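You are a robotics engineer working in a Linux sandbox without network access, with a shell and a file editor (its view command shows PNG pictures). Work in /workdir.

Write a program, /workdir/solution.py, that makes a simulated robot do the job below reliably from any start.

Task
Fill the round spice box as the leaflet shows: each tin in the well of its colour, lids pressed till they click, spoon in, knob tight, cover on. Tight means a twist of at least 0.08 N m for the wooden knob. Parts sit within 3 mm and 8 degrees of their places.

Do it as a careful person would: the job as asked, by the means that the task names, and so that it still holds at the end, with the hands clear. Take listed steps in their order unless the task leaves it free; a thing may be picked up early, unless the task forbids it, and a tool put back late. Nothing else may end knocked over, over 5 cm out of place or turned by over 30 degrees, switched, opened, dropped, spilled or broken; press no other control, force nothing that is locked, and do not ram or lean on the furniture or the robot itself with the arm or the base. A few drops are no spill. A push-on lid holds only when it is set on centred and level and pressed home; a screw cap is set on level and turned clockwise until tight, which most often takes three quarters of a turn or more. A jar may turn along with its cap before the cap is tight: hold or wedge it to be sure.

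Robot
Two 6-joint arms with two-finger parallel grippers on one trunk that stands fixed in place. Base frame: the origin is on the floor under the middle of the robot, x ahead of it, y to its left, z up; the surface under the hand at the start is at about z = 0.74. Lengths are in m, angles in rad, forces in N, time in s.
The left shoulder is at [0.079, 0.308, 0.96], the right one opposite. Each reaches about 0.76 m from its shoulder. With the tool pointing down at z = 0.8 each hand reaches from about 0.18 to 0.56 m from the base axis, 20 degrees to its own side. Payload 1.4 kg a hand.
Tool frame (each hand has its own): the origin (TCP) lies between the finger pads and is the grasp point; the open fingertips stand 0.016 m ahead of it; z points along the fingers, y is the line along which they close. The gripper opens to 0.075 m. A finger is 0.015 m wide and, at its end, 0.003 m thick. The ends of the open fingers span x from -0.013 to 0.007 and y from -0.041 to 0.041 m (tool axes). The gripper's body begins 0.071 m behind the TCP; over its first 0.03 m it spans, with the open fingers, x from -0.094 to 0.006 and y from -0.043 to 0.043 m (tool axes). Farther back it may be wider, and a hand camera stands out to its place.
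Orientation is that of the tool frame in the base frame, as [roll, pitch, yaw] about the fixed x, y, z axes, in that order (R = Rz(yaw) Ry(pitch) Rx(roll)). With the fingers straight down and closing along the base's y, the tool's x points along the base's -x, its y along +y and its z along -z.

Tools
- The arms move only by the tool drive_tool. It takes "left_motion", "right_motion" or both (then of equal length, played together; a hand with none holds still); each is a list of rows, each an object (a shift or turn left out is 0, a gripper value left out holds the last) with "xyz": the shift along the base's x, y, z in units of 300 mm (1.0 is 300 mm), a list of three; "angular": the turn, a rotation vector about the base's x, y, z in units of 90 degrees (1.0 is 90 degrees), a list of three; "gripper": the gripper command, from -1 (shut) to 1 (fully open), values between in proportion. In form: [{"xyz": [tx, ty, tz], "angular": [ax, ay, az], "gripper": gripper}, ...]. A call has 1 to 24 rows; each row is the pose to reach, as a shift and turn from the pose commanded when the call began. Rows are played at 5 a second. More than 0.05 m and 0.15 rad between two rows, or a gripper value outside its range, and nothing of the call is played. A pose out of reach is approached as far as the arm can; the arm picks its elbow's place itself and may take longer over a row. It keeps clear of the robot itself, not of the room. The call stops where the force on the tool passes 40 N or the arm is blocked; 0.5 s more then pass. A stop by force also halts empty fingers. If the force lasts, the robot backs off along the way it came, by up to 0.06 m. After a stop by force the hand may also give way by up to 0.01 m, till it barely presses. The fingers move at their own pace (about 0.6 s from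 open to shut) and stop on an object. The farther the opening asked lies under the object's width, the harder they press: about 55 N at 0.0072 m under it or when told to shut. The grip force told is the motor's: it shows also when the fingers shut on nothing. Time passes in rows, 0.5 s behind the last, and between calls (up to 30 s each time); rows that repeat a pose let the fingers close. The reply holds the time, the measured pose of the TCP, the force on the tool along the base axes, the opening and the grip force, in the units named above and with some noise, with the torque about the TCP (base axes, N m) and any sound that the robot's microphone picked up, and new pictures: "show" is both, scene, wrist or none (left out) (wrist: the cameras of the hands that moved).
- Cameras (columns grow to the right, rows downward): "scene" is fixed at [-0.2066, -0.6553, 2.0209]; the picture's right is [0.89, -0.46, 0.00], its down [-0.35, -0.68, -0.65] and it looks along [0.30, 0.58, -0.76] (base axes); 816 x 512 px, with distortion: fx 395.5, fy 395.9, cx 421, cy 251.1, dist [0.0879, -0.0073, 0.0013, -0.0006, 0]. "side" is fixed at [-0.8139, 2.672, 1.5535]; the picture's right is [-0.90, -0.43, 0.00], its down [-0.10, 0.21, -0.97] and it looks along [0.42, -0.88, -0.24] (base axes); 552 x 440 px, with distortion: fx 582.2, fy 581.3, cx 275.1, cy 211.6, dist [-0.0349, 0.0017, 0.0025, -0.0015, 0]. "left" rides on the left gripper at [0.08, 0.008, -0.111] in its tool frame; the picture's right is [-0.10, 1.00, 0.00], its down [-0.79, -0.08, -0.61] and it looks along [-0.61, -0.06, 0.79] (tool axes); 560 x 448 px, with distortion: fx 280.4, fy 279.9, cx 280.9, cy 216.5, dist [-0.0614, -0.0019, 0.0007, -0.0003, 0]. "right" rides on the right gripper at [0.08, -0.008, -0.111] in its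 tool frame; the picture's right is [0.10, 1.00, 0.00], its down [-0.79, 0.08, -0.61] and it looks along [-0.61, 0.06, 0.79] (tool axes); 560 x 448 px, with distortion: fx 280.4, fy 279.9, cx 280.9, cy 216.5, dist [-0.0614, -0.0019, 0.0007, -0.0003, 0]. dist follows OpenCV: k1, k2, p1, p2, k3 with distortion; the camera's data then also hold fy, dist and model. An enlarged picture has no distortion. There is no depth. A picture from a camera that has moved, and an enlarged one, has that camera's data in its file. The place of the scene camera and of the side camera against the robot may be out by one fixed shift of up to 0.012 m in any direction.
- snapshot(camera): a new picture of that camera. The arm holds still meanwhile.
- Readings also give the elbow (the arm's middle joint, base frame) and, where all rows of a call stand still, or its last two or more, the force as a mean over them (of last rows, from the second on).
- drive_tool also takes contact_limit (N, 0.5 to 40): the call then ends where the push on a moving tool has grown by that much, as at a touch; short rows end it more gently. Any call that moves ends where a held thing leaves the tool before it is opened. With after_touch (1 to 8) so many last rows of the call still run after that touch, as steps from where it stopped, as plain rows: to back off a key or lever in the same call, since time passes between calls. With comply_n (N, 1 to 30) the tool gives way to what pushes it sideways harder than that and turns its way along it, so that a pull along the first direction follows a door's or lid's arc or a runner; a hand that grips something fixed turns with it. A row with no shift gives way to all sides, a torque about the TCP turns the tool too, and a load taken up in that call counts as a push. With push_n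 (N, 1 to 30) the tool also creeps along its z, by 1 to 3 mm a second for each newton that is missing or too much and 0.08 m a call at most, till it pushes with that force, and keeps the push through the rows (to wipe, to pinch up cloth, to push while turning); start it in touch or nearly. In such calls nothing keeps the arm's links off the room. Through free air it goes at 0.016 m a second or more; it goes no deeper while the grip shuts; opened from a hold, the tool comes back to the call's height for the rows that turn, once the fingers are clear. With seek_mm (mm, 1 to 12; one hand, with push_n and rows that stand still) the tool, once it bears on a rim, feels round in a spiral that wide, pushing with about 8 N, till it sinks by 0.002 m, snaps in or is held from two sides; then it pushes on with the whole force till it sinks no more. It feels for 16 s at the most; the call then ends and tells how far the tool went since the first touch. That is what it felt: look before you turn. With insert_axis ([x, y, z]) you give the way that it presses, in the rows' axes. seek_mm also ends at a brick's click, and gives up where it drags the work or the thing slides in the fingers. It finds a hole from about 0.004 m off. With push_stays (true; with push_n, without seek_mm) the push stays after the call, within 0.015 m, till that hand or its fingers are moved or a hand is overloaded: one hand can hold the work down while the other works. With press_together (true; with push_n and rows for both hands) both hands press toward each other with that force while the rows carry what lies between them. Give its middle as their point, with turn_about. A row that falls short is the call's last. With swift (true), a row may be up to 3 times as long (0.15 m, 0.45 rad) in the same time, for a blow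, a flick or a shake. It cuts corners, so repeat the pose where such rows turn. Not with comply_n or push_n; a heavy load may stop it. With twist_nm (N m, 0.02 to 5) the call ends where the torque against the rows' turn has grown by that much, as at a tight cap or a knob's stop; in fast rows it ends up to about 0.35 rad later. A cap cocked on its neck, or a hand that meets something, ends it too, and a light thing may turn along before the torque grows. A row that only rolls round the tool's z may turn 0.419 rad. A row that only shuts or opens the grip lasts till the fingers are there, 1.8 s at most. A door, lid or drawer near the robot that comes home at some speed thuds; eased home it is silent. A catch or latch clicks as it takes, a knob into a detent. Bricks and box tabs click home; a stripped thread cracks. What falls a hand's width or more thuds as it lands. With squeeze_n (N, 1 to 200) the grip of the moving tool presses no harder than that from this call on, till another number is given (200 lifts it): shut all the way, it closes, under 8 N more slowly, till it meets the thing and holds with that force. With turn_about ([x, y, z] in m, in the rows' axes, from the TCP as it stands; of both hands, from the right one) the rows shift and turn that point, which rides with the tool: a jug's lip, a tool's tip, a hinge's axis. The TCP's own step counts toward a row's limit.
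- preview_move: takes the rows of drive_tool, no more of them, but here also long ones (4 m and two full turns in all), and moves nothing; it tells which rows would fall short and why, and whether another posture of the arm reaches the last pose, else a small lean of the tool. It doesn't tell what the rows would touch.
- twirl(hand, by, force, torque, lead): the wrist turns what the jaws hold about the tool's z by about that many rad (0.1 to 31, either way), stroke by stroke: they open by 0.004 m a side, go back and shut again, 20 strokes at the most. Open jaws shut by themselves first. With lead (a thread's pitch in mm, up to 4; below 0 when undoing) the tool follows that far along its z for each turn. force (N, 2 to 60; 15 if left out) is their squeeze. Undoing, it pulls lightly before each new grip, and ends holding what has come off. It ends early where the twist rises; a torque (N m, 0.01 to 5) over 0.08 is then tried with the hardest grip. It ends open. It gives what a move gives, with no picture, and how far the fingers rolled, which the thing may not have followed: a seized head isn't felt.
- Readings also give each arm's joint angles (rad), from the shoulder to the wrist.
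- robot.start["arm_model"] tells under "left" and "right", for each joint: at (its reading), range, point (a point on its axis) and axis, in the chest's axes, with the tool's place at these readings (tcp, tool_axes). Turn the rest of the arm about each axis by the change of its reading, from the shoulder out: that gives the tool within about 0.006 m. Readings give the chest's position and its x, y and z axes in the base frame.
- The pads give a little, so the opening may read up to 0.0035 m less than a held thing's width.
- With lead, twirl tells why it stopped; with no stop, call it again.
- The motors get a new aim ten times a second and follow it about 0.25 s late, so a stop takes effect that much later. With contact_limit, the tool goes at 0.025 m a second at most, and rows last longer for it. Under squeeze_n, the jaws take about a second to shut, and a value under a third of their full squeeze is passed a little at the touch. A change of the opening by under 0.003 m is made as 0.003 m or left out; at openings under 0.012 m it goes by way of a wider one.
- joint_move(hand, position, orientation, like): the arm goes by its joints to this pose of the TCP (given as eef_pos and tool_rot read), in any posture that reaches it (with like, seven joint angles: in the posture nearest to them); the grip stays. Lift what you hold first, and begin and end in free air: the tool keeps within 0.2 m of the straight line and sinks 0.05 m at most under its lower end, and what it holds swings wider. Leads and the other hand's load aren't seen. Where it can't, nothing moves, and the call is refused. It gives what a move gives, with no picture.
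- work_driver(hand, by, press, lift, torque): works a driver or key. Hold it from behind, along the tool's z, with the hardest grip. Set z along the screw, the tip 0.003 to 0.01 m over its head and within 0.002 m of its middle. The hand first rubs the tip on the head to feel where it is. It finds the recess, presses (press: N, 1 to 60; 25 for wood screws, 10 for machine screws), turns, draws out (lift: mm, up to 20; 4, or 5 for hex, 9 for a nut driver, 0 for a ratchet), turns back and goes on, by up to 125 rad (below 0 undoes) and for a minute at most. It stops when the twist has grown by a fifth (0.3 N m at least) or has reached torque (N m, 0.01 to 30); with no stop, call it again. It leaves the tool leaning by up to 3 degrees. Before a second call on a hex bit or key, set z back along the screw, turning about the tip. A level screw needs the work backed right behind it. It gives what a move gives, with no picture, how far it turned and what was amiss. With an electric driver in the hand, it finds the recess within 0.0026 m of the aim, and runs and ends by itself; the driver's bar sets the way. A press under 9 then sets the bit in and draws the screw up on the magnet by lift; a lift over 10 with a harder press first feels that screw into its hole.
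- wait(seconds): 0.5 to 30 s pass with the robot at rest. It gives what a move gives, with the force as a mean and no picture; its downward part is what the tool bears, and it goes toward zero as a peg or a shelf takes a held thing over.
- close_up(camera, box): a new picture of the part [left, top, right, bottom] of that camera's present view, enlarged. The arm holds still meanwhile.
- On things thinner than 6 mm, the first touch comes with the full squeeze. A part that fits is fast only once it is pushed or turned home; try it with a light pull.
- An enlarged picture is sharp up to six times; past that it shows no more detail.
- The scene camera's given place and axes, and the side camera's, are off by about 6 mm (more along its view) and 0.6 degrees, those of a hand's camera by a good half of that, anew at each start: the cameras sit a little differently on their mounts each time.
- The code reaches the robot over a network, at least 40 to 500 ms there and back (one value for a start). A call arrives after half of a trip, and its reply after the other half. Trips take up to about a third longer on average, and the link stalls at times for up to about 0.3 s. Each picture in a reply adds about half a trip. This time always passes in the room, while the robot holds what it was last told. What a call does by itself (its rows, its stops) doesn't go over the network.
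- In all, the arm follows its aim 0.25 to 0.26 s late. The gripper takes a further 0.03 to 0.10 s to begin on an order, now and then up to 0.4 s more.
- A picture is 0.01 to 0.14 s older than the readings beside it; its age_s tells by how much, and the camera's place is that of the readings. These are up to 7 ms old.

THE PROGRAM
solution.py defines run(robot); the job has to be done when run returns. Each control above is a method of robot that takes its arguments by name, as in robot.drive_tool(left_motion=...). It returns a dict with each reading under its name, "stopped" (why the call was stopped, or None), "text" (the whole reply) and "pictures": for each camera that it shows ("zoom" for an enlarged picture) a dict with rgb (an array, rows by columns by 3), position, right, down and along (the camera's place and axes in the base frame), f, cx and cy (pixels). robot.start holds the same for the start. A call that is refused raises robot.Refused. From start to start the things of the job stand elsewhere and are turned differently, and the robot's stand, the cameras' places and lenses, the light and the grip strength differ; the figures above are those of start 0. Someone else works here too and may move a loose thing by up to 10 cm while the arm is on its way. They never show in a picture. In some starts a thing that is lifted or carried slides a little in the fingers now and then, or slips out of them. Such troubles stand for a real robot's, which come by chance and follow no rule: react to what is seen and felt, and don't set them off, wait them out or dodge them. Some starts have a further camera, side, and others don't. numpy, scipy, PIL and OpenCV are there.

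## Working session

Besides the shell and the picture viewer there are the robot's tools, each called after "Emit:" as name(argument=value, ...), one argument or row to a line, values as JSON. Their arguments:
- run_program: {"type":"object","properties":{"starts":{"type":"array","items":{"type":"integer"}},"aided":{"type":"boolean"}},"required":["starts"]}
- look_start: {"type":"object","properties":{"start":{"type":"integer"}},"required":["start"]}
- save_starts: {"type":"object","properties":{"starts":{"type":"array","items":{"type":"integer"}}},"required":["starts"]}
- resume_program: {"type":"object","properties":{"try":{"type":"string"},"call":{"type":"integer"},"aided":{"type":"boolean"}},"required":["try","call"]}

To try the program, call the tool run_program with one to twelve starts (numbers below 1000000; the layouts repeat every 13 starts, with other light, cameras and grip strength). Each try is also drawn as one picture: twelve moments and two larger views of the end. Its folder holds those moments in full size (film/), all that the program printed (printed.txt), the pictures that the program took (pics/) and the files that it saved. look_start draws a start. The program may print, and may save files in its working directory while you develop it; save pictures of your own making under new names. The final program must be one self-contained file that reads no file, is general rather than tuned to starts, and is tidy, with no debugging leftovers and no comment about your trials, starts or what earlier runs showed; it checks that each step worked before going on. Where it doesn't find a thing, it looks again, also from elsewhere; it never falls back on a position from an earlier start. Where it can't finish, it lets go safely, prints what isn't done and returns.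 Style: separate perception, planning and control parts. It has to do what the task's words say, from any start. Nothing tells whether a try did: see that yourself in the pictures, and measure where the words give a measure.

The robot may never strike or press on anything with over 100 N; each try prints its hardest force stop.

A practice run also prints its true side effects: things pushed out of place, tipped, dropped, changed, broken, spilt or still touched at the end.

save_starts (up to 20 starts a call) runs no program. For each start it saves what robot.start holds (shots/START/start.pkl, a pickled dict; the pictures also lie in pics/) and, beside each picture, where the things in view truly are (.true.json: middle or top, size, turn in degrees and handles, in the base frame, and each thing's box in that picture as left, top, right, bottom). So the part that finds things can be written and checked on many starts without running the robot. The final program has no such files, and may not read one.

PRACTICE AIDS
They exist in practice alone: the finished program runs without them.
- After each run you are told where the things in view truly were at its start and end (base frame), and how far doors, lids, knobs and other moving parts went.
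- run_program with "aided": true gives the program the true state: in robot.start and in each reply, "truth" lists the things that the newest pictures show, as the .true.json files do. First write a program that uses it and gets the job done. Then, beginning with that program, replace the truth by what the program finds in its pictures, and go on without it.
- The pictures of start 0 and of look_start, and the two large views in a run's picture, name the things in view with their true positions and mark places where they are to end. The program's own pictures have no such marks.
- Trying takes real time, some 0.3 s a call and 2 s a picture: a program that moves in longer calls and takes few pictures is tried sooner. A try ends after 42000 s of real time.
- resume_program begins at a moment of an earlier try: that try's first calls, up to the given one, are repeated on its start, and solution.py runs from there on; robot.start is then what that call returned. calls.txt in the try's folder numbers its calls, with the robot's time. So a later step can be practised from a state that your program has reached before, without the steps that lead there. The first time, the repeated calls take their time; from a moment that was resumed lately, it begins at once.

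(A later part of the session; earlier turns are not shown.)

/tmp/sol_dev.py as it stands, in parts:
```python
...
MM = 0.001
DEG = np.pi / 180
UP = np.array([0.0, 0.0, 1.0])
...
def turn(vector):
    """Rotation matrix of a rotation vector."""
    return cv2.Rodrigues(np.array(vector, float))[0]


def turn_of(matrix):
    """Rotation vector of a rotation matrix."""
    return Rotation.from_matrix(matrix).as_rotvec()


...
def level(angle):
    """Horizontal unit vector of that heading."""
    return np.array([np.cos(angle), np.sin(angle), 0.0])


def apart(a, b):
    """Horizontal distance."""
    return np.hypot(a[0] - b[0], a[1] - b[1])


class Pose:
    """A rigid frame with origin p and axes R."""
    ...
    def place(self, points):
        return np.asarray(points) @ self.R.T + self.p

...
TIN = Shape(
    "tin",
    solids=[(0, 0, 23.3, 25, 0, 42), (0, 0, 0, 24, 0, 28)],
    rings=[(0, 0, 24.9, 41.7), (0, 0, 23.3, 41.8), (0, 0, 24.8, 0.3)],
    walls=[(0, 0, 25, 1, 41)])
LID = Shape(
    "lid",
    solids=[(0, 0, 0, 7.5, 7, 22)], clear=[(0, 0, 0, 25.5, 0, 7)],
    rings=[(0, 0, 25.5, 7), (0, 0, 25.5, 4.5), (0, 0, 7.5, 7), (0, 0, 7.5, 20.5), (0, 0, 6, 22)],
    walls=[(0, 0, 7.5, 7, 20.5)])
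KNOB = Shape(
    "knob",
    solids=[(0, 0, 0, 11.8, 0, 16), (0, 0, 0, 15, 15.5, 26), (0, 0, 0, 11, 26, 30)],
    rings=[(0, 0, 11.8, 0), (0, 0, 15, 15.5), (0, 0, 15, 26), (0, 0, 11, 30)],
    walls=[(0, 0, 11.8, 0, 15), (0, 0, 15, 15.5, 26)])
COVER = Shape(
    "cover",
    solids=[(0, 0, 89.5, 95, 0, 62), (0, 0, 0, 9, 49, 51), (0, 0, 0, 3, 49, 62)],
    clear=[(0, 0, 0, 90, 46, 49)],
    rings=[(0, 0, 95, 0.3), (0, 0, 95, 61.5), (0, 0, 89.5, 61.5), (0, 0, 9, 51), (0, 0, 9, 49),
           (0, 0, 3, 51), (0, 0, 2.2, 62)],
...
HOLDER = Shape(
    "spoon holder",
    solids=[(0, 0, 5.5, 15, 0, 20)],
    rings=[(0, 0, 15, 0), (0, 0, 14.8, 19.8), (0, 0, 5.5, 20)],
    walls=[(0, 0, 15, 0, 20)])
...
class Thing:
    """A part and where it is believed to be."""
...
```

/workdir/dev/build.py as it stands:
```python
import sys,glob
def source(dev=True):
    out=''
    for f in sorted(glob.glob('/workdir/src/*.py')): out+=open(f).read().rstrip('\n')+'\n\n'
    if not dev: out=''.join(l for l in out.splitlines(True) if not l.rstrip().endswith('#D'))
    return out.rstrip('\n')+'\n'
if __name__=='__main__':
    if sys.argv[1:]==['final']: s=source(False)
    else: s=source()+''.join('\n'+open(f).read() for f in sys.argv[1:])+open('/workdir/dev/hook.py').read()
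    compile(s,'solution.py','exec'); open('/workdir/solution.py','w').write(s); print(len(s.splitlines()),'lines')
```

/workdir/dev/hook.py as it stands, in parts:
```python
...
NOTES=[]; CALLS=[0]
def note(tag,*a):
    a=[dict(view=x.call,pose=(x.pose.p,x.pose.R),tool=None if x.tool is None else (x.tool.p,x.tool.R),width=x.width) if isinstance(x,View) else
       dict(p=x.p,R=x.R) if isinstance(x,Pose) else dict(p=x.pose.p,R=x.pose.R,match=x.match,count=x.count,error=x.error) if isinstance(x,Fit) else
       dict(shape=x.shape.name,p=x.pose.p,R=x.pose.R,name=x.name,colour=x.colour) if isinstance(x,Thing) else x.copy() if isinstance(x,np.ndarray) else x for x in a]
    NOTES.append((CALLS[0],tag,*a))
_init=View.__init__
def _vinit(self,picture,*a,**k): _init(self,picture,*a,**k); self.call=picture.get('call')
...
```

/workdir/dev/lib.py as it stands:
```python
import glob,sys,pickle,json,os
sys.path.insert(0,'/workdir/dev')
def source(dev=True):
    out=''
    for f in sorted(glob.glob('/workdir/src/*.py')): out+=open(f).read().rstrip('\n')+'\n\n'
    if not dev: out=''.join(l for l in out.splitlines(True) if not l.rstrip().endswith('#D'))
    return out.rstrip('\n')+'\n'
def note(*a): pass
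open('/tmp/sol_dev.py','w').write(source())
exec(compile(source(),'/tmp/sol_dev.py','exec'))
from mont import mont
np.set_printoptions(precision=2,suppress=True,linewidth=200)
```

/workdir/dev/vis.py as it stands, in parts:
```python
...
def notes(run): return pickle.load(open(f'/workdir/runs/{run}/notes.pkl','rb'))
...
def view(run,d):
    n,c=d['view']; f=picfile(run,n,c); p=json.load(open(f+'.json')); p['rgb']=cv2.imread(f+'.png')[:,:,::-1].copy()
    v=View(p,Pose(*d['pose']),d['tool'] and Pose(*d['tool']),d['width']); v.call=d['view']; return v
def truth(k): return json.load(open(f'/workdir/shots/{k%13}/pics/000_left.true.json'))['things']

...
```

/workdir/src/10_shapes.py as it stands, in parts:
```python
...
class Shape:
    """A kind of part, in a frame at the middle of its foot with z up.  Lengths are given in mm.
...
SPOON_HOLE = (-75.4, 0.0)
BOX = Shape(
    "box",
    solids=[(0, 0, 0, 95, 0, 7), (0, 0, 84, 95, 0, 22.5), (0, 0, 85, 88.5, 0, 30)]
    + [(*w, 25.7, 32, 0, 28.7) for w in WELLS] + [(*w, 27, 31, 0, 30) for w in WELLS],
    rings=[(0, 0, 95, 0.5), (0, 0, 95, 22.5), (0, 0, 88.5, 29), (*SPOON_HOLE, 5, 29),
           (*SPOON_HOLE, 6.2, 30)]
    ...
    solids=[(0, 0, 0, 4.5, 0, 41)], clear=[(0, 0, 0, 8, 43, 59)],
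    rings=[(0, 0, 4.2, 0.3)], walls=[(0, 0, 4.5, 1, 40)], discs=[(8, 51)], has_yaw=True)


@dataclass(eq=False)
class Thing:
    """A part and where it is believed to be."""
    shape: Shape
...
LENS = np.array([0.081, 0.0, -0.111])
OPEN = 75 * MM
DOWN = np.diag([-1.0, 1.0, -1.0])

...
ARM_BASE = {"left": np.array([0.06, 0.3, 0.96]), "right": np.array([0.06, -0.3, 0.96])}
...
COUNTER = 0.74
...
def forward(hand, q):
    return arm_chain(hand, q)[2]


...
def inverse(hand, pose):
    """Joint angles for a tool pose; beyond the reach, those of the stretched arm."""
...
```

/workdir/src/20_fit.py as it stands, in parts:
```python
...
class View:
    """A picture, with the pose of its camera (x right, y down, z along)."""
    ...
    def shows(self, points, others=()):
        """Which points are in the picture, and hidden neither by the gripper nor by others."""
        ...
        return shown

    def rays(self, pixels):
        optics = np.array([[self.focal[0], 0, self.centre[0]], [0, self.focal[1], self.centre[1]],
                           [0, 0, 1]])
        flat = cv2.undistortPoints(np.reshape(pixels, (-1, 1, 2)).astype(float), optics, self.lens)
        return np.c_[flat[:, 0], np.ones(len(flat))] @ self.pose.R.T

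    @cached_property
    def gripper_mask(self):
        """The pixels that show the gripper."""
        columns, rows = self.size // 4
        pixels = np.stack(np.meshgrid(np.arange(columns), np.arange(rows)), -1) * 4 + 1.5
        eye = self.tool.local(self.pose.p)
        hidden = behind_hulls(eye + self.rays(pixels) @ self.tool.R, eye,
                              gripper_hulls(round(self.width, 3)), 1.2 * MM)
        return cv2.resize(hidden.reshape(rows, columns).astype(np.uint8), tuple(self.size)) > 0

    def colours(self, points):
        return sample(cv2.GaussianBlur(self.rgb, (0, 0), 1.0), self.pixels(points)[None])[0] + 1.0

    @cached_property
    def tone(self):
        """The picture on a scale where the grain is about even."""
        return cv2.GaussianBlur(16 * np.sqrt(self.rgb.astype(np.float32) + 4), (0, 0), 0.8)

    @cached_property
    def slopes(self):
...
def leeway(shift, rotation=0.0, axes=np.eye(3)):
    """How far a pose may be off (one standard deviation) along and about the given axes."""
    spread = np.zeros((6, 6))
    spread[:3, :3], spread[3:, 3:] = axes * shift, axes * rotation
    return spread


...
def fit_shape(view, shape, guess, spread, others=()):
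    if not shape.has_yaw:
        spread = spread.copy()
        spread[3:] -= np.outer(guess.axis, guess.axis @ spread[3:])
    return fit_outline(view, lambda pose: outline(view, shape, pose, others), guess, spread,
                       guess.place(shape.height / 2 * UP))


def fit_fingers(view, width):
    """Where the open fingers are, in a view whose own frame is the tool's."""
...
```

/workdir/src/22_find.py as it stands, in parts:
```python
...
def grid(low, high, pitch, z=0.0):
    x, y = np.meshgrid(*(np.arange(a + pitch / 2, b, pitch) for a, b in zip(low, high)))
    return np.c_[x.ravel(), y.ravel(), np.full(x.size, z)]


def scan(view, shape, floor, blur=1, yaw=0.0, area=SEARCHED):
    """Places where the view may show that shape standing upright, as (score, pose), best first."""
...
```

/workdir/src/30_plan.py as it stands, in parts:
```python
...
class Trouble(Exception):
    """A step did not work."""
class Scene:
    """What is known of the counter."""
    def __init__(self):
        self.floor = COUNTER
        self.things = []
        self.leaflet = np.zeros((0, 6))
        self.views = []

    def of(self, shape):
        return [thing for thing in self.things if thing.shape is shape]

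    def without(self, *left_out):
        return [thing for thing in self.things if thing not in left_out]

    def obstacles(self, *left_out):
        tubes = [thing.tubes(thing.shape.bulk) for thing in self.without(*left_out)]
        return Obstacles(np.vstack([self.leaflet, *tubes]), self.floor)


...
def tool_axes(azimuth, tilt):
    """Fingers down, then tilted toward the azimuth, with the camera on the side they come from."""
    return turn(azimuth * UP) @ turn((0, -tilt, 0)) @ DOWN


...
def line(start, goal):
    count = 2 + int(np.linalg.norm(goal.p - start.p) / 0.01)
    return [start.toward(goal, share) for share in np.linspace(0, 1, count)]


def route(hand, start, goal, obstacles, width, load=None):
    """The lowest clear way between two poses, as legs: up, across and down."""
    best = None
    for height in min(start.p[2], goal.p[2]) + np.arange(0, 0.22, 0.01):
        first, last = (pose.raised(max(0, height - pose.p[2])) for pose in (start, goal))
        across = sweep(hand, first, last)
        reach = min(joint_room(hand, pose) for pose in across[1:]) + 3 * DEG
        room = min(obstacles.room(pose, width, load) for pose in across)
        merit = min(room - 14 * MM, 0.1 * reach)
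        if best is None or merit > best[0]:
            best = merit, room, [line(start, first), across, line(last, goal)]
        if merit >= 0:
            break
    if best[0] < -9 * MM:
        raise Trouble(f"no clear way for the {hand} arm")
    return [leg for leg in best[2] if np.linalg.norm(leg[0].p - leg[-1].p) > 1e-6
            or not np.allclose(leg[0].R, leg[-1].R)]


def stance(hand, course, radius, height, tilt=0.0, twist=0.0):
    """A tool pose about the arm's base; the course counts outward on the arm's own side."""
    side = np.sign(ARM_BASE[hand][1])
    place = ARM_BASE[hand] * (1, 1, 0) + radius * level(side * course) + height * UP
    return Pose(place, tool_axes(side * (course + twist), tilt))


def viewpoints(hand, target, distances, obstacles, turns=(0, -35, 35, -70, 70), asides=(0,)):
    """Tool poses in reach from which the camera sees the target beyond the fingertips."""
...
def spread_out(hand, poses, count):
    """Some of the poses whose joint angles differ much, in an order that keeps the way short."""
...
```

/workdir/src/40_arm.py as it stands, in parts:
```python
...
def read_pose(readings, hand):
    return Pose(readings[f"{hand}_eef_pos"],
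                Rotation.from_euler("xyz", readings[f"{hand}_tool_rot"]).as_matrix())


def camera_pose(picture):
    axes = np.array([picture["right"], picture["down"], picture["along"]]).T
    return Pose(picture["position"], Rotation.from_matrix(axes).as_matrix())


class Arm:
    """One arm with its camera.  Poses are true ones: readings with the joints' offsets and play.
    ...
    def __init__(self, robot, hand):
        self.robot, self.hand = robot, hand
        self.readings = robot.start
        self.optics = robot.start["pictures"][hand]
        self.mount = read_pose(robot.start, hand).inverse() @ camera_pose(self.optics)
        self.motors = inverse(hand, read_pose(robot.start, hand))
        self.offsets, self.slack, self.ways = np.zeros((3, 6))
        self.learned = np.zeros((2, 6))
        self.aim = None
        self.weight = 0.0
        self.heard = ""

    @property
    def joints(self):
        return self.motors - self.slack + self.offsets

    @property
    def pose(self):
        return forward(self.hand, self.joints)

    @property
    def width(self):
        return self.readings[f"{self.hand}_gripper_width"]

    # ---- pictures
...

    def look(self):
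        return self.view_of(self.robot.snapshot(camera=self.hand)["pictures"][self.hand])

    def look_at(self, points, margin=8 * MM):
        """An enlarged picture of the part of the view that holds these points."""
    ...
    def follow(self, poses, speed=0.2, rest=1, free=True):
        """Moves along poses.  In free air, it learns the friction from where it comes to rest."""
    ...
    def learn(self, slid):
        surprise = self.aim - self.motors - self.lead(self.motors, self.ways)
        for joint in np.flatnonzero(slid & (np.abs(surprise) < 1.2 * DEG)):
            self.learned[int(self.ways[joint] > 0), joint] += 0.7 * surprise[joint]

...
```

```bash
cd /workdir && python - <<'E'
s=open('src/10_shapes.py').read()
s=s.replace('''    rings=[(0, 0, 4.2, 0.3)], walls=[(0, 0, 4.5, 1, 40)], discs=[(8, 51)], has_yaw=True)
''','''    rings=[(0, 0, 4.2, 0.3)], walls=[(0, 0, 4.5, 1, 40)], discs=[(8, 51)], has_yaw=True)
LEAFLET = Shape(
    "leaflet", rings=[],
    solids=[(x, y, 0, 24, 0, top) for x, top in ((18, 90), (48, 200), (80, 300))
            for y in range(-195, 196, 30)])
''')
open('src/10_shapes.py','w').write(s)
s=open('src/22_find.py').read()
s+='''

def spot_box(view):
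    """The fit of the box, if the view shows it.  The spoon's hole tells which way it is turned."""
    guesses = [found for yaw in (0, 15, 30, 45) for found in scan(view, BOX, COUNTER, 3, yaw * DEG)[:2]]
    guesses.sort(key=lambda found: -found[0])
    best = max((fit_shape(view, BOX, pose, leeway(10 * MM, 3.5 * DEG)) for _, pose in guesses[:4]),
               key=lambda fit: fit.match * fit.count, default=None)
    if best is None or best.match < 0.4:
        return None
    turned = [best.pose @ Pose(R=turn(k * 60 * DEG * UP)) for k in range(6)]
    holes = np.array([pose.place(np.r_[SPOON_HOLE, 29] * MM) for pose in turned])
    light = np.where(view.shows(holes), view.colours(holes).sum(1), np.nan)
    if np.isfinite(light).sum() < 3 or np.nanmin(light) > 0.7 * np.nanmedian(light):
        return None
    return fit_shape(view, BOX, turned[np.nanargmin(light)], leeway(2 * MM, DEG))


def spot_leaflet(views, box):
    """The pose of the leaflet's foot behind the box: a straight edge with white paper beyond it."""
    places = grid(box.p[:2] + (0.1, -0.2), box.p[:2] + (0.36, 0.2), 0.012, COUNTER)
    best_score, best = 0.0, Pose(box.p + (0.15, 0, 0))
    for yaw in np.arange(-24, 25, 3) * DEG:
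        edge = places[:, None] + np.linspace(-0.2, 0.2, 17)[:, None] * level(yaw + np.pi / 2)
        score = sum(np.nansum(view.whiteness(edge + 8 * MM * level(yaw))
                              - view.whiteness(edge - 8 * MM * level(yaw)), 1) for view in views)
        if score.max() > best_score:
            best_score, best = score.max(), Pose(places[score.argmax()], turn(yaw * UP))
    return best


def solve_offsets(sightings, box):
    """The offsets of each arm's joints and the turn of its camera that make all sightings agree.

    A sighting is (hand, joint readings, pose of the box in the tool frame).  Also gives the box."""
    spread = np.r_[np.tile([1.3] * 6 + [0.4] * 3, 2) * DEG, 0.05, 0.05, 1.0]

    def unpack(u):
        x = u * spread
        errors = {hand: (part[:6], Pose(PINCH - turn(part[6:]) @ PINCH, turn(part[6:])))
                  for hand, part in zip(ARM_BASE, (x[:9], x[9:18]))}
        return errors, Pose((*(box.p[:2] + x[18:20]), COUNTER), turn((box.yaw + x[20]) * UP))

    def misfit(u):
        errors, pose = unpack(u)
        parts = [u]
        for hand, joints, seen in sightings:
            found = forward(hand, joints + errors[hand][0]) @ errors[hand][1] @ seen
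            parts += [(found.p - pose.p) / MM, turn_of(found.R @ pose.R.T) / (0.3 * DEG)]
        return np.concatenate(parts)

    return unpack(least_squares(misfit, np.zeros(21), loss="soft_l1", f_scale=2.5).x)
'''
open('src/22_find.py','w').write(s)
s=open('src/20_fit.py').read()
s=s.replace('''    @cached_property
    def tone(self):''','''    @cached_property
    def pallor(self):
        smooth = cv2.GaussianBlur(self.rgb.astype(np.float32), (0, 0), 1.0)
        return np.where(self.gripper_mask, np.nan, smooth.min(2) / (smooth.max(2) + 20))

    def whiteness(self, points):
        """How white the picture is at rows of points; not a number where it doesn't show them."""
        pixels = self.pixels(points).astype(np.float32)
        return cv2.remap(self.pallor, pixels, None, cv2.INTER_NEAREST, borderValue=np.nan)

    @cached_property
    def tone(self):''')
open('src/20_fit.py','w').write(s)
s=open('src/10_shapes.py').read()
s=s.replace("OPEN = 75 * MM\n","PINCH = np.array([1.5, 0.0, 10.0]) * MM     # the point between the pads that holds a part\nOPEN = 75 * MM\n")
open('src/10_shapes.py','w').write(s)
s=open('src/30_plan.py').read()
s=s.replace("        self.leaflet = np.zeros((0, 6))\n","").replace("np.vstack([self.leaflet, *tubes])","np.vstack([np.zeros((0, 6)), *tubes])")
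open('src/30_plan.py','w').write(s)
E
cat > /tmp/t5.py <<'E'
import sys,time; sys.path.insert(0,'/workdir/dev')
from vis import *
for run in ('009_start0','009_start8','009_start10'):
    N=notes(run); S=[]; vs=[]; k=int(run.split('start')[1]); T=truth(k)[0]; box=None
    for i,n in enumerate([n for n in N if n[1]=='look']):
        v=view(run,n[2]); h=n[3]
        b=v.tool.inverse()@v.pose; f=fit_fingers(View(dict(rgb=v.rgb,f=v.focal[0],fy=v.focal[1],cx=v.centre[0],cy=v.centre[1],dist=v.lens),b),v.width)
        v.pose=v.tool@f.pose.inverse()@b
        t=time.time(); f=spot_box(v); 
        if f: 
            print(run,i,h,'%.1fs'%(time.time()-t),'match %.2f n %d'%(f.match,f.count),(f.pose.p-T['centre']+[0,0,.015])/MM,'yaw %.1f lean %.1f'%(f.pose.yaw/DEG-T['yaw']-90,f.pose.lean/DEG))
            S.append((h,n[4],v.tool.inverse()@f.pose)); box=f.pose
        vs.append((v,h,n[4]))
    E,box=solve_offsets(S,box); print((box.p-T['centre'])/MM,box.yaw/DEG-T['yaw']-90)
    for h in E: print(h,E[h][0]/DEG,turn_of(E[h][1].R)/DEG)
    for v,h,q in vs:
        b=v.tool.inverse()@v.pose; v.tool=forward(h,q+E[h][0]); v.pose=v.tool@E[h][1]@b
    t=time.time()
    for sel in (vs[1:2],[vs[1],vs[9]],vs):
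        l=spot_leaflet([v[0] for v in sel],box); print('leaflet',l.p,l.yaw/DEG,time.time()-t)
E
python /tmp/t5.py
```

```text
009_start0 1 left 1.3s match 0.76 n 340 [ 5.12 -8.98 -2.49] yaw -2.7 lean 1.2
009_start0 2 left 1.6s match 0.71 n 339 [ -9.68  -2.89 -16.82] yaw -2.4 lean 1.6
009_start0 6 left 1.6s match 0.75 n 500 [ 1.81  4.04 -5.72] yaw -2.0 lean 1.7
009_start0 7 left 1.4s match 0.78 n 454 [ 8.9  -6.88  4.19] yaw -1.9 lean 1.6
009_start0 8 right 1.7s match 0.74 n 339 [3.2  5.58 0.03] yaw -0.5 lean 1.1
009_start0 9 right 1.4s match 0.78 n 346 [ 1.12  6.7  -4.04] yaw -0.8 lean 1.6
009_start0 10 right 1.6s match 0.72 n 277 [ 6.61  7.83 -2.15] yaw -0.9 lean 1.3
009_start0 14 right 1.5s match 0.74 n 512 [5.01 3.76 1.93] yaw -0.9 lean 1.2
009_start0 15 right 1.3s match 0.78 n 499 [ 0.24  5.5  -1.46] yaw -0.8 lean 1.5
[  2.91  -1.07 -15.  ] -0.23652662023708615
left [ 0.79  1.15 -2.22  2.3   1.08 -1.5 ] [ 0.44 -0.61 -0.2 ]
right [ 0.45  1.43 -2.63  2.5   1.73  0.  ] [-0.74 -0.58  0.15]
leaflet [0.63 0.17 0.74] -21.0 0.032678842544555664
leaflet [0.63 0.   0.74] 3.0 0.07672715187072754
leaflet [ 0.63 -0.01  0.74] 3.0 0.5325090885162354
009_start8 0 left 1.5s match 0.77 n 292 [25.97 -8.66 14.  ] yaw 2.0 lean 2.5
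009_start8 1 left 1.4s match 0.80 n 291 [-5.74 -5.54 -8.17] yaw 1.6 lean 3.8
009_start8 6 left 1.6s match 0.81 n 435 [  0.39 -11.45   4.54] yaw 1.8 lean 3.8
009_start8 7 left 1.3s match 0.80 n 459 [-12.79  -5.53 -10.65] yaw 1.4 lean 4.2
009_start8 8 right 1.7s match 0.81 n 213 [-5.78  6.31 -5.04] yaw 0.6 lean 1.4
009_start8 9 right 1.4s match 0.78 n 320 [-3.14  6.5  -8.85] yaw 0.2 lean 1.6
009_start8 10 right 1.5s match 0.75 n 247 [-4.    9.89 -4.06] yaw 0.4 lean 1.1
009_start8 14 right 1.3s match 0.78 n 438 [-2.85  1.59 -0.83] yaw 0.3 lean 1.0
009_start8 15 right 1.2s match 0.79 n 417 [ 0.12  1.2  -4.84] yaw 0.2 lean 1.2
[  4.14   4.17 -15.  ] 0.0946866752143194
left [-0.23  1.21 -2.51  2.11 -2.81  1.4 ] [-0.31 -0.65  0.03]
right [ 0.9   0.84 -1.81  0.88  1.32  1.1 ] [-0.37 -0.47  0.12]
leaflet [ 0.61 -0.18  0.74] 18.0 0.031528472900390625
leaflet [ 0.61 -0.12  0.74] 24.0 0.07275819778442383
leaflet [ 0.71 -0.02  0.74] 12.0 0.5014746189117432
009_start10 1 left 1.3s match 0.81 n 360 [ -6.66 -11.65  -2.28] yaw -1.1 lean 0.7
009_start10 2 left 1.4s match 0.77 n 406 [-10.02 -10.83  -1.03] yaw -1.4 lean 0.6
009_start10 6 left 1.4s match 0.75 n 533 [-3.67 -2.37  0.31] yaw -1.1 lean 0.8
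009_start10 7 left 1.2s match 0.83 n 475 [-0.52 -8.51  0.67] yaw -1.0 lean 1.1
009_start10 8 right 1.5s match 0.67 n 392 [42.21  4.1   9.55] yaw -6.7 lean 3.6
009_start10 9 right 1.3s match 0.70 n 345 [ 5.12  1.97 -1.69] yaw -6.3 lean 4.7
009_start10 10 right 1.4s match 0.65 n 231 [37.92  3.08  4.89] yaw -6.1 lean 4.1
009_start10 14 right 1.3s match 0.70 n 576 [13.24 19.01  8.65] yaw -6.2 lean 4.1
009_start10 15 right 1.3s match 0.74 n 557 [-16.21   9.45  -5.61] yaw -6.1 lean 5.1
[ -1.53  -3.7  -15.  ] 0.01897015997005269
left [-0.49  0.97 -1.76  1.69 -0.83 -1.66] [ 0.23 -0.43 -0.22]
right [ 1.21  0.91 -1.57  2.98  3.64 -4.87] [-0.06 -1.41 -0.12]
leaflet [ 0.57 -0.05  0.74] 6.0 0.03256821632385254
leaflet [ 0.58 -0.12  0.74] 6.0 0.07454752922058105
leaflet [ 0.57 -0.05  0.74] 6.0 0.514401912689209
```

```bash
cd /workdir && cat > src/45_crew.py <<'E'

LOOKOUTS = [(-40, 0.22), (-45, 0.38), (-15, 0.4), (12, 0.4), (35, 0.38), (45, 0.22), (0, 0.19)]


class Crew:
    """Both arms, of which one works at a time, and what they have seen."""

    def __init__(self, robot):
        self.arms = {hand: Arm(robot, hand) for hand in ARM_BASE}
        self.scene = Scene()
        self.parked = set()

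    def travel(self, arm, goal, speed=0.25):
        """Takes an arm to a pose by a clear way, once the other is out of the way."""
        for other in self.arms.values():
            if other is not arm:
                self.park(other)
        self.parked.discard(arm)
        self.go(arm, goal, speed)

    def go(self, arm, goal, speed):
        load = None if arm.load is None else arm.in_hand.place(arm.load.shape.skin)
        arm.follow(route(arm.hand, arm.pose, goal, self.scene.obstacles(arm.load), arm.width, load),
                   speed)

    def park(self, arm):
        if arm not in self.parked:
            self.go(arm, stance(arm.hand, 45 * DEG, 0.22), 0.25)
            self.parked.add(arm)

    def lookouts(self, hand):
        return [stance(hand, course * DEG, radius) for course, radius in LOOKOUTS]

    def calibrate(self):
        """Finds the box, and from it the true joint angles of both arms."""
        sightings = []

        def learn(arm, view, fit):
            sightings.append((arm.hand, arm.joints - arm.offsets,
                              arm.finger_mount @ view.pose.inverse() @ fit.pose))
            errors, pose = solve_offsets(sightings, fit.pose)
            for hand, (offsets, camera_turn) in errors.items():
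                self.arms[hand].offsets = offsets
                self.arms[hand].mount = camera_turn @ self.arms[hand].finger_mount
            self.scene.things = [Thing(BOX, pose), Thing(LEAFLET, Pose(pose.p + (0.14, 0, 0)))]
            note("calibrate", view, fit, sightings[-1], errors, pose)  #D

        self.scene.floor = COUNTER + 0.08
        for arm in self.arms.values():
            arm.find_fingers()
        for arm in self.arms.values():
            for pose in self.lookouts(arm.hand):
                self.travel(arm, pose)
                view = arm.look()
                if fit := spot_box(view):
                    learn(arm, view, fit)
                    break
            else:
                raise Trouble("the box is not to be seen")
            poses = list(viewpoints(arm.hand, self.scene.box.pose.p, (0.27, 0.33, 0.4),
                                    self.scene.obstacles(), asides=(0, -0.3, 0.3)))
            for pose in spread_out(arm.hand, poses, 6):
                self.travel(arm, pose)
                box = self.scene.box
                view = arm.look_at(box.pose.place(BOX.skin), 15 * MM)
                fit = fit_shape(view, BOX, box.pose, leeway(9 * MM, 1.5 * DEG))
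                if fit.match > 0.5 and fit.count > 150:
                    learn(arm, view, fit_shape(view, BOX, fit.pose, leeway(2 * MM, 0.5 * DEG)))
        self.scene.floor = COUNTER
E
python - <<'E'
s=open('/workdir/src/30_plan.py').read()
s=s.replace('''    def without(self''','''    @property
    def box(self):
        return self.of(BOX)[0]

    def without(self''')
s=s.replace('''    """The lowest clear way between two poses, as legs: up, across and down."""''','''    """The lowest clear way between two poses: up, across and down."""''')
s=s.replace('''            best = merit, room, [line(start, first), across, line(last, goal)]''','''            best = merit, line(start, first)[:-1] + across + line(last, goal)[1:]''')
s=s.replace('''    return [leg for leg in best[2] if np.linalg.norm(leg[0].p - leg[-1].p) > 1e-6
            or not np.allclose(leg[0].R, leg[-1].R)]
''','''    return best[1]
''')
s=s.replace('''def stance(hand, course, radius, height, tilt=0.0, twist=0.0):
    """A tool pose about the arm's base; the course counts outward on the arm's own side."""
    side = np.sign(ARM_BASE[hand][1])
    place = ARM_BASE[hand] * (1, 1, 0) + radius * level(side * course) + height * UP
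    return Pose(place, tool_axes(side * (course + twist), tilt))
''','''def stance(hand, course, radius):
    """A tool pose high above the counter; the course counts outward on the arm's own side."""
    course *= np.sign(ARM_BASE[hand][1])
    return Pose(ARM_BASE[hand] + radius * level(course) + 0.02 * UP,
                tool_axes(course, 8 * DEG if radius > 0.3 else 0))
''')
open('/workdir/src/30_plan.py','w').write(s)
s=open('/workdir/src/40_arm.py').read()
s=s.replace('''        self.mount = read_pose(robot.start, hand).inverse() @ camera_pose(self.optics)
''','''        self.mount = read_pose(robot.start, hand).inverse() @ camera_pose(self.optics)
        self.finger_mount = self.mount
        self.load, self.in_hand = None, Pose()
''')
s=s.replace('''    def look(self):''','''    def find_fingers(self):
        """Corrects the camera's place on the gripper by where it sees the open fingers."""
        fit = fit_fingers(View(self.optics, self.mount), self.width)
        if fit.match > 0.6:
            self.mount = self.finger_mount = fit.pose.inverse() @ self.mount

    def look(self):''')
s=s.replace("+= 0.7 * surprise","+= 0.25 * surprise")
open('/workdir/src/40_arm.py','w').write(s)
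E
cat > dev/x_survey.py <<'E'
def experiment(robot):
    crew=Crew(robot); crew.calibrate(); scene=crew.scene
    print('box',scene.box.pose.p/MM,scene.box.pose.yaw/DEG)
    for h,arm in list(crew.arms.items())[::-1]:
        print(h,arm.offsets/DEG)
        for pose in crew.lookouts(h):
            crew.travel(arm,pose); v=arm.look(); note('look',v,h); done=[]
            for sh in (COVER,TIN,HOLDER,KNOB,LID):
                for s,p in scan(v,sh,COUNTER+4*MM,2 if sh is COVER else 1):
                    if s>(0.3 if sh is COVER else 0.42) and apart(p.p,scene.box.pose.p)>0.105 and v.shows(p.place([sh.height/2*UP]),scene.things)[0] and all(apart(p.p,d)>0.025 for d in done):
                        done.append(p.p); z=arm.look_at(p.place(sh.skin),15*MM); note('zoom',z,h,sh.name,s,p)
E
python dev/build.py dev/x_survey.py
```

```text
1173 lines
```

Emit:
run_program(
  starts=[2,5,8,12],
)

```text
start 2: the program crashed; ended at 128 s after 198 calls; force stops 0; side effects: none; picture: runs/011_start2/film.png
truly, at the start (base frame, m): round spice box middle [0.531, -0.094, 0.755], turned -113.0 degrees; turmeric tin middle [0.558, 0.317, 0.765], turned -90.0 degrees; chili tin middle [0.473, 0.249, 0.765], turned 98.0 degrees; salt tin middle [0.601, 0.397, 0.761], turned -24.0 degrees; mint tin middle [0.558, 0.153, 0.765], turned -90.0 degrees; cumin tin middle [0.434, 0.463, 0.761], turned 145.0 degrees; mustard tin middle [0.558, 0.235, 0.765], turned -90.0 degrees; coriander tin middle [0.638, 0.177, 0.765], turned 22.0 degrees; spice spoon middle [0.539, -0.48, 0.777], turned -90.0 degrees; glazed box cover middle [0.579, -0.345, 0.779], turned -90.0 degrees; clear lid middle [0.387, 0.335, 0.755], turned -67.0 degrees; clear lid middle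 [0.352, -0.124, 0.751], turned -84.0 degrees; clear lid middle [0.351, -0.015, 0.751], turned 26.0 degrees; clear lid middle [0.331, 0.199, 0.753], turned -167.0 degrees; clear lid middle [0.482, 0.158, 0.755], turned 109.0 degrees; clear lid middle [0.364, -0.337, 0.759], turned 130.0 degrees
truly, at the end (base frame, m): round spice box middle [0.531, -0.094, 0.755], turned -113.0 degrees; turmeric tin middle [0.558, 0.317, 0.765], turned -90.0 degrees; chili tin middle [0.473, 0.249, 0.765], turned 98.0 degrees; salt tin middle [0.601, 0.397, 0.761], turned -24.0 degrees; mint tin middle [0.558, 0.153, 0.765], turned -90.0 degrees; cumin tin middle [0.434, 0.463, 0.761], turned 145.0 degrees; mustard tin middle [0.558, 0.235, 0.765], turned -90.0 degrees; coriander tin middle [0.638, 0.177, 0.765], turned 22.0 degrees; glazed box cover middle [0.579, -0.345, 0.779], turned -90.0 degrees; clear lid middle [0.387, 0.335, 0.755], turned -67.0 degrees; clear lid middle [0.352, -0.124, 0.751], turned -84.0 degrees; clear lid middle [0.351, -0.015, 0.751], turned 26.0 degrees; clear lid middle [0.331, 0.199, 0.753], turned -167.0 degrees; clear lid middle [0.482, 0.158, 0.755], turned 109.0 degrees; clear lid middle [0.364, -0.337, 0.759], turned 130.0 degrees; clear lid middle [0.376, -0.518, 0.757], turned -113.0 degrees
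box [535.95 -88.73 740.  ] -21.874622961841443
right [ 0.34 -0.05 -0.41 -0.81  0.3   1.01]
left [ 1.3   0.14  0.19  0.78  0.79 -0.01]
Traceback (most recent call last):
  File "solution.py", line 1173, in run
    _pickle.dump(NOTES,open('notes.pkl','wb')); print('calls',CALLS[0],'real s %.0f cpu %.0f'%(_time.time()-t,_time.process_time()))
    ~~~~~~~~~~~~^^^^^^^^^^^^^^^^^^^^^^^^^^^^^^
_pickle.PicklingError: Can't pickle <class '<run_path>.Pose'>: import of module '<run_path>' failed

start 5: the program crashed; ended at 164 s after 170 calls; force stops 0; side effects: none; picture: runs/011_start5/film.png
truly, at the start (base frame, m): round spice box middle [0.465, 0.037, 0.755], turned -113.0 degrees; turmeric tin middle [0.455, 0.4, 0.765], turned -88.0 degrees; chili tin middle [0.377, 0.396, 0.765], turned -88.0 degrees; salt tin middle [0.498, 0.509, 0.761], turned 126.0 degrees; mint tin middle [0.386, 0.225, 0.765], turned -2.0 degrees; cumin tin middle [0.537, 0.321, 0.765], turned -88.0 degrees; mustard tin middle [0.459, 0.318, 0.765], turned -88.0 degrees; coriander tin middle [0.235, 0.182, 0.761], turned -67.0 degrees; spice spoon middle [0.429, -0.36, 0.777], turned -86.0 degrees; glazed box cover middle [0.46, -0.223, 0.779], turned -86.0 degrees; clear lid middle [0.588, 0.474, 0.753], turned 11.0 degrees; clear lid middle [0.412, 0.565, 0.751], turned -142.0 degrees; clear lid middle [0.3, 0.529, 0.751], turned 143.0 degrees; clear lid middle [0.303, 0.311, 0.755], turned -88.0 degrees; clear lid middle [0.473, 0.237, 0.755], turned -34.0 degrees; clear lid middle [0.261, 0.053, 0.751], turned -148.0 degrees
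truly, at the end (base frame, m): round spice box middle [0.465, 0.037, 0.755], turned -113.0 degrees; turmeric tin middle [0.455, 0.4, 0.765], turned -88.0 degrees; chili tin middle [0.377, 0.396, 0.765], turned -88.0 degrees; salt tin middle [0.498, 0.509, 0.761], turned 126.0 degrees; mint tin middle [0.386, 0.225, 0.765], turned -2.0 degrees; cumin tin middle [0.537, 0.321, 0.765], turned -88.0 degrees; mustard tin middle [0.459, 0.318, 0.765], turned -88.0 degrees; coriander tin middle [0.235, 0.182, 0.761], turned -67.0 degrees; spice spoon middle [0.429, -0.36, 0.777], turned -86.0 degrees; glazed box cover middle [0.46, -0.223, 0.779], turned -86.0 degrees; clear lid middle [0.588, 0.474, 0.753], turned 11.0 degrees; clear lid middle [0.412, 0.565, 0.751], turned -142.0 degrees; clear lid middle [0.3, 0.529, 0.751], turned 143.0 degrees; clear lid middle [0.303, 0.311, 0.755], turned -88.0 degrees; clear lid middle [0.473, 0.237, 0.755], turned -34.0 degrees; clear lid middle [0.261, 0.053, 0.751], turned -148.0 degrees
box [455.72  45.15 740.  ] -21.903615733540185
right [-0.17  0.2   0.01  1.55 -2.66 -2.63]
left [-0.23 -0.31  0.7   2.67 -3.35  2.79]
Traceback (most recent call last):
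  File "solution.py", line 1173, in run
    _pickle.dump(NOTES,open('notes.pkl','wb')); print('calls',CALLS[0],'real s %.0f cpu %.0f'%(_time.time()-t,_time.process_time()))
    ~~~~~~~~~~~~^^^^^^^^^^^^^^^^^^^^^^^^^^^^^^
_pickle.PicklingError: Can't pickle <class '<run_path>.Pose'>: import of module '<run_path>' failed

start 8: the program crashed; ended at 153 s after 166 calls; force stops 0; side effects: none; picture: runs/011_start8/film.png
truly, at the start (base frame, m): round spice box middle [0.499, 0.009, 0.755], turned -88.0 degrees; turmeric tin middle [0.508, 0.417, 0.765], turned -90.0 degrees; chili tin middle [0.43, 0.417, 0.765], turned -90.0 degrees; salt tin middle [0.625, 0.526, 0.761], turned -13.0 degrees; mint tin middle [0.342, -0.044, 0.761], turned 168.0 degrees; cumin tin middle [0.585, 0.393, 0.765], turned -15.0 degrees; mustard tin middle [0.508, 0.335, 0.765], turned -90.0 degrees; coriander tin middle [0.548, 0.532, 0.761], turned -172.0 degrees; spice spoon middle [0.49, -0.374, 0.777], turned -91.0 degrees; glazed box cover middle [0.532, -0.239, 0.779], turned -91.0 degrees; clear lid middle [0.78, 0.316, 0.751], turned 0.0 degrees; clear lid middle [0.698, 0.299, 0.751], turned 46.0 degrees; clear lid middle [0.359, 0.488, 0.753], turned 155.0 degrees; clear lid middle [0.319, 0.078, 0.751], turned -36.0 degrees; clear lid middle [0.415, 0.26, 0.755], turned -62.0 degrees; clear lid middle [0.489, -0.505, 0.751], turned -118.0 degrees
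truly, at the end (base frame, m): round spice box middle [0.499, 0.009, 0.755], turned -88.0 degrees; turmeric tin middle [0.508, 0.417, 0.765], turned -90.0 degrees; chili tin middle [0.43, 0.417, 0.765], turned -90.0 degrees; salt tin middle [0.625, 0.526, 0.761], turned -13.0 degrees; mint tin middle [0.342, -0.044, 0.761], turned 168.0 degrees; cumin tin middle [0.585, 0.393, 0.765], turned -15.0 degrees; mustard tin middle [0.508, 0.335, 0.765], turned -90.0 degrees; coriander tin middle [0.548, 0.532, 0.761], turned -172.0 degrees; spice spoon middle [0.49, -0.374, 0.777], turned -91.0 degrees; glazed box cover middle [0.532, -0.239, 0.779], turned -91.0 degrees; clear lid middle [0.78, 0.316, 0.751], turned 0.0 degrees; clear lid middle [0.698, 0.299, 0.751], turned 46.0 degrees; clear lid middle [0.359, 0.488, 0.753], turned 155.0 degrees; clear lid middle [0.319, 0.078, 0.751], turned -36.0 degrees; clear lid middle [0.415, 0.26, 0.755], turned -62.0 degrees; clear lid middle [0.299, -0.253, 0.757], turned -95.0 degrees
box [502.54  12.73 740.  ] 2.2052550738032832
right [ 0.38 -0.06 -0.04 -0.56  0.86  0.5 ]
left [-0.75  0.03 -0.21  0.06 -3.29  0.89]
Traceback (most recent call last):
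  File "solution.py", line 1173, in run
    _pickle.dump(NOTES,open('notes.pkl','wb')); print('calls',CALLS[0],'real s %.0f cpu %.0f'%(_time.time()-t,_time.process_time()))
    ~~~~~~~~~~~~^^^^^^^^^^^^^^^^^^^^^^^^^^^^^^
_pickle.PicklingError: Can't pickle <class '<run_path>.Pose'>: import of module '<run_path>' failed

start 12: the program crashed; ended at 152 s after 153 calls; force stops 0; side effects: none; picture: runs/011_start12/film.png
truly, at the start (base frame, m): round spice box middle [0.415, -0.099, 0.755], turned -84.0 degrees; turmeric tin middle [0.408, 0.317, 0.765], turned -90.0 degrees; chili tin middle [0.33, 0.317, 0.765], turned -90.0 degrees; salt tin middle [0.486, 0.24, 0.765], turned -74.0 degrees; mint tin middle [0.62, 0.424, 0.761], turned -161.0 degrees; cumin tin middle [0.425, 0.438, 0.761], turned 14.0 degrees; mustard tin middle [0.408, 0.235, 0.765], turned -90.0 degrees; coriander tin middle [0.368, 0.158, 0.765], turned 61.0 degrees; spice spoon middle [0.388, -0.461, 0.777], turned -90.0 degrees; glazed box cover middle [0.427, -0.326, 0.779], turned -90.0 degrees; clear lid middle [0.324, 0.478, 0.751], turned -134.0 degrees; clear lid middle [0.309, 0.047, 0.751], turned 0.0 degrees; clear lid middle [0.239, 0.223, 0.755], turned 80.0 degrees; clear lid middle [0.221, 0.031, 0.751], turned -61.0 degrees; clear lid middle [0.323, 0.234, 0.755], turned -171.0 degrees; clear lid middle [0.331, -0.504, 0.756], turned 112.0 degrees
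truly, at the end (base frame, m): round spice box middle [0.415, -0.099, 0.755], turned -84.0 degrees; turmeric tin middle [0.408, 0.317, 0.765], turned -90.0 degrees; chili tin middle [0.33, 0.317, 0.765], turned -90.0 degrees; salt tin middle [0.486, 0.24, 0.765], turned -74.0 degrees; mint tin middle [0.62, 0.424, 0.761], turned -161.0 degrees; cumin tin middle [0.425, 0.438, 0.761], turned 14.0 degrees; mustard tin middle [0.408, 0.235, 0.765], turned -90.0 degrees; coriander tin middle [0.368, 0.158, 0.765], turned 61.0 degrees; spice spoon middle [0.388, -0.461, 0.777], turned -90.0 degrees; glazed box cover middle [0.427, -0.326, 0.779], turned -90.0 degrees; clear lid middle [0.324, 0.478, 0.751], turned -134.0 degrees; clear lid middle [0.309, 0.047, 0.751], turned 0.0 degrees; clear lid middle [0.239, 0.223, 0.755], turned 80.0 degrees; clear lid middle [0.221, 0.031, 0.751], turned -61.0 degrees; clear lid middle [0.323, 0.234, 0.755], turned -171.0 degrees; clear lid middle [0.331, -0.504, 0.756], turned 112.0 degrees
box [419.93 -96.09 740.  ] 7.263772190874143
right [ 0.52 -0.38  0.06 -1.27  0.92 -0.26]
left [ 2.72 -0.    0.92  1.54  1.85 -5.62]
Traceback (most recent call last):
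  File "solution.py", line 1173, in run
    _pickle.dump(NOTES,open('notes.pkl','wb')); print('calls',CALLS[0],'real s %.0f cpu %.0f'%(_time.time()-t,_time.process_time()))
    ~~~~~~~~~~~~^^^^^^^^^^^^^^^^^^^^^^^^^^^^^^
_pickle.PicklingError: Can't pickle <class '<run_path>.Pose'>: import of module '<run_path>' failed
```

```bash
cd /workdir && python - <<'E'
s=open('dev/hook.py').read()
a=s.index('def note'); b=s.index('_init=View')
s=s[:a]+'''def _plain(x):
    if isinstance(x,View): return dict(view=x.call,pose=(x.pose.p,x.pose.R),tool=None if x.tool is None else (x.tool.p,x.tool.R),width=x.width)
    if isinstance(x,Pose): return dict(p=x.p,R=x.R)
    if isinstance(x,Fit): return dict(p=x.pose.p,R=x.pose.R,match=x.match,count=x.count,error=x.error)
    if isinstance(x,Thing): return dict(shape=x.shape.name,p=x.pose.p,R=x.pose.R,name=x.name,colour=x.colour,seated=x.seat is not None)
    if isinstance(x,Shape): return x.name
    if isinstance(x,np.ndarray): return x.copy()
    if isinstance(x,(list,tuple)): return [_plain(y) for y in x]
    if isinstance(x,dict): return {_plain(k):_plain(y) for k,y in x.items()}
    if x is None or isinstance(x,(str,int,float,np.generic)): return x
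    return str(x)
def note(tag,*a): NOTES.append((CALLS[0],tag,*_plain(a)))
'''+s[b:]
open('dev/hook.py','w').write(s)
s=open('src/22_find.py').read()
s=s.replace("np.tile([1.3] * 6 + [0.4] * 3, 2)","np.tile([0.5, 0.4, 0.4, 2.2, 2.2, 2.2, 0.4, 0.4, 0.4], 2)")
open('src/22_find.py','w').write(s)
E
python dev/build.py dev/x_survey.py
```

```text
1180 lines
```

Emit:
run_program(
  starts=[2,8,12],
)

```text
start 2: the program ran to its end; ended at 130 s after 201 calls; force stops 0; side effects: none; picture: runs/012_start2/film.png
truly, at the start (base frame, m): round spice box middle [0.531, -0.094, 0.755], turned -113.0 degrees; turmeric tin middle [0.558, 0.317, 0.765], turned -90.0 degrees; chili tin middle [0.473, 0.249, 0.765], turned 98.0 degrees; salt tin middle [0.601, 0.397, 0.761], turned -24.0 degrees; mint tin middle [0.558, 0.153, 0.765], turned -90.0 degrees; cumin tin middle [0.434, 0.463, 0.761], turned 145.0 degrees; mustard tin middle [0.558, 0.235, 0.765], turned -90.0 degrees; coriander tin middle [0.638, 0.177, 0.765], turned 22.0 degrees; spice spoon middle [0.539, -0.48, 0.777], turned -90.0 degrees; glazed box cover middle [0.579, -0.345, 0.779], turned -90.0 degrees; clear lid middle [0.387, 0.335, 0.755], turned -67.0 degrees; clear lid middle [0.352, -0.124, 0.751], turned -84.0 degrees; clear lid middle [0.351, -0.015, 0.751], turned 26.0 degrees; clear lid middle [0.331, 0.199, 0.753], turned -167.0 degrees; clear lid middle [0.482, 0.158, 0.755], turned 109.0 degrees; clear lid middle [0.364, -0.337, 0.759], turned 130.0 degrees
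truly, at the end (base frame, m): round spice box middle [0.531, -0.094, 0.755], turned -113.0 degrees; turmeric tin middle [0.558, 0.317, 0.765], turned -90.0 degrees; chili tin middle [0.473, 0.249, 0.765], turned 98.0 degrees; salt tin middle [0.601, 0.397, 0.761], turned -24.0 degrees; mint tin middle [0.558, 0.153, 0.765], turned -90.0 degrees; cumin tin middle [0.434, 0.463, 0.761], turned 145.0 degrees; mustard tin middle [0.558, 0.235, 0.765], turned -90.0 degrees; coriander tin middle [0.638, 0.177, 0.765], turned 22.0 degrees; glazed box cover middle [0.579, -0.345, 0.779], turned -90.0 degrees; clear lid middle [0.387, 0.335, 0.755], turned -67.0 degrees; clear lid middle [0.352, -0.124, 0.751], turned -84.0 degrees; clear lid middle [0.351, -0.015, 0.751], turned 26.0 degrees; clear lid middle [0.331, 0.199, 0.753], turned -167.0 degrees; clear lid middle [0.482, 0.158, 0.755], turned 109.0 degrees; clear lid middle [0.364, -0.337, 0.759], turned 130.0 degrees; clear lid middle [0.376, -0.518, 0.757], turned -113.0 degrees
box [535.82 -89.21 740.  ] -21.915927590710435
right [ 0.3  -0.13 -0.29 -0.89  0.31  0.99]
left [ 1.22  0.17  0.14  0.74  0.76 -0.04]
calls 201 real s 211 cpu 32

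start 8: the program ran to its end; ended at 157 s after 168 calls; force stops 0; side effects: none; picture: runs/012_start8/film.png
truly, at the start (base frame, m): round spice box middle [0.499, 0.009, 0.755], turned -88.0 degrees; turmeric tin middle [0.508, 0.417, 0.765], turned -90.0 degrees; chili tin middle [0.43, 0.417, 0.765], turned -90.0 degrees; salt tin middle [0.625, 0.526, 0.761], turned -13.0 degrees; mint tin middle [0.342, -0.044, 0.761], turned 168.0 degrees; cumin tin middle [0.585, 0.393, 0.765], turned -15.0 degrees; mustard tin middle [0.508, 0.335, 0.765], turned -90.0 degrees; coriander tin middle [0.548, 0.532, 0.761], turned -172.0 degrees; spice spoon middle [0.49, -0.374, 0.777], turned -91.0 degrees; glazed box cover middle [0.532, -0.239, 0.779], turned -91.0 degrees; clear lid middle [0.78, 0.316, 0.751], turned 0.0 degrees; clear lid middle [0.698, 0.299, 0.751], turned 46.0 degrees; clear lid middle [0.359, 0.488, 0.753], turned 155.0 degrees; clear lid middle [0.319, 0.078, 0.751], turned -36.0 degrees; clear lid middle [0.415, 0.26, 0.755], turned -62.0 degrees; clear lid middle [0.489, -0.505, 0.751], turned -118.0 degrees
truly, at the end (base frame, m): round spice box middle [0.499, 0.009, 0.755], turned -88.0 degrees; turmeric tin middle [0.508, 0.417, 0.765], turned -90.0 degrees; chili tin middle [0.43, 0.417, 0.765], turned -90.0 degrees; salt tin middle [0.625, 0.526, 0.761], turned -13.0 degrees; mint tin middle [0.342, -0.044, 0.761], turned 168.0 degrees; cumin tin middle [0.585, 0.393, 0.765], turned -15.0 degrees; mustard tin middle [0.508, 0.335, 0.765], turned -90.0 degrees; coriander tin middle [0.548, 0.532, 0.761], turned -172.0 degrees; spice spoon middle [0.49, -0.374, 0.777], turned -91.0 degrees; glazed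 box cover middle [0.532, -0.239, 0.779], turned -91.0 degrees; clear lid middle [0.78, 0.316, 0.751], turned 0.0 degrees; clear lid middle [0.698, 0.299, 0.751], turned 46.0 degrees; clear lid middle [0.359, 0.488, 0.753], turned 155.0 degrees; clear lid middle [0.319, 0.078, 0.751], turned -36.0 degrees; clear lid middle [0.415, 0.26, 0.755], turned -62.0 degrees; clear lid middle [0.299, -0.253, 0.757], turned -95.0 degrees
box [502.73  13.41 740.  ] 2.2423997667590676
right [ 0.42  0.03 -0.16 -0.58  0.9   0.59]
left [-0.66 -0.01 -0.16  0.06 -3.28  0.93]
calls 168 real s 215 cpu 33

start 12: the program ran to its end; ended at 155 s after 156 calls; force stops 0; side effects: none; picture: runs/012_start12/film.png
truly, at the start (base frame, m): round spice box middle [0.415, -0.099, 0.755], turned -84.0 degrees; turmeric tin middle [0.408, 0.317, 0.765], turned -90.0 degrees; chili tin middle [0.33, 0.317, 0.765], turned -90.0 degrees; salt tin middle [0.486, 0.24, 0.765], turned -74.0 degrees; mint tin middle [0.62, 0.424, 0.761], turned -161.0 degrees; cumin tin middle [0.425, 0.438, 0.761], turned 14.0 degrees; mustard tin middle [0.408, 0.235, 0.765], turned -90.0 degrees; coriander tin middle [0.368, 0.158, 0.765], turned 61.0 degrees; spice spoon middle [0.388, -0.461, 0.777], turned -90.0 degrees; glazed box cover middle [0.427, -0.326, 0.779], turned -90.0 degrees; clear lid middle [0.324, 0.478, 0.751], turned -134.0 degrees; clear lid middle [0.309, 0.047, 0.751], turned 0.0 degrees; clear lid middle [0.239, 0.223, 0.755], turned 80.0 degrees; clear lid middle [0.221, 0.031, 0.751], turned -61.0 degrees; clear lid middle [0.323, 0.234, 0.755], turned -171.0 degrees; clear lid middle [0.331, -0.504, 0.756], turned 112.0 degrees
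truly, at the end (base frame, m): round spice box middle [0.415, -0.099, 0.755], turned -84.0 degrees; turmeric tin middle [0.408, 0.317, 0.765], turned -90.0 degrees; chili tin middle [0.33, 0.317, 0.765], turned -90.0 degrees; salt tin middle [0.486, 0.24, 0.765], turned -74.0 degrees; mint tin middle [0.62, 0.424, 0.761], turned -161.0 degrees; cumin tin middle [0.425, 0.438, 0.761], turned 14.0 degrees; mustard tin middle [0.408, 0.235, 0.765], turned -90.0 degrees; coriander tin middle [0.368, 0.158, 0.765], turned 61.0 degrees; spice spoon middle [0.388, -0.461, 0.777], turned -90.0 degrees; glazed box cover middle [0.427, -0.326, 0.779], turned -90.0 degrees; clear lid middle [0.324, 0.478, 0.751], turned -134.0 degrees; clear lid middle [0.309, 0.047, 0.751], turned 0.0 degrees; clear lid middle [0.239, 0.223, 0.755], turned 80.0 degrees; clear lid middle [0.221, 0.031, 0.751], turned -61.0 degrees; clear lid middle [0.323, 0.234, 0.755], turned -171.0 degrees; clear lid middle [0.331, -0.504, 0.756], turned 112.0 degrees
box [420.26 -96.52 740.  ] 7.227386473940219
right [ 0.43 -0.33  0.02 -1.24  0.87 -0.39]
left [ 2.7   0.21  0.57  1.77  1.82 -5.67]
calls 156 real s 214 cpu 34
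```

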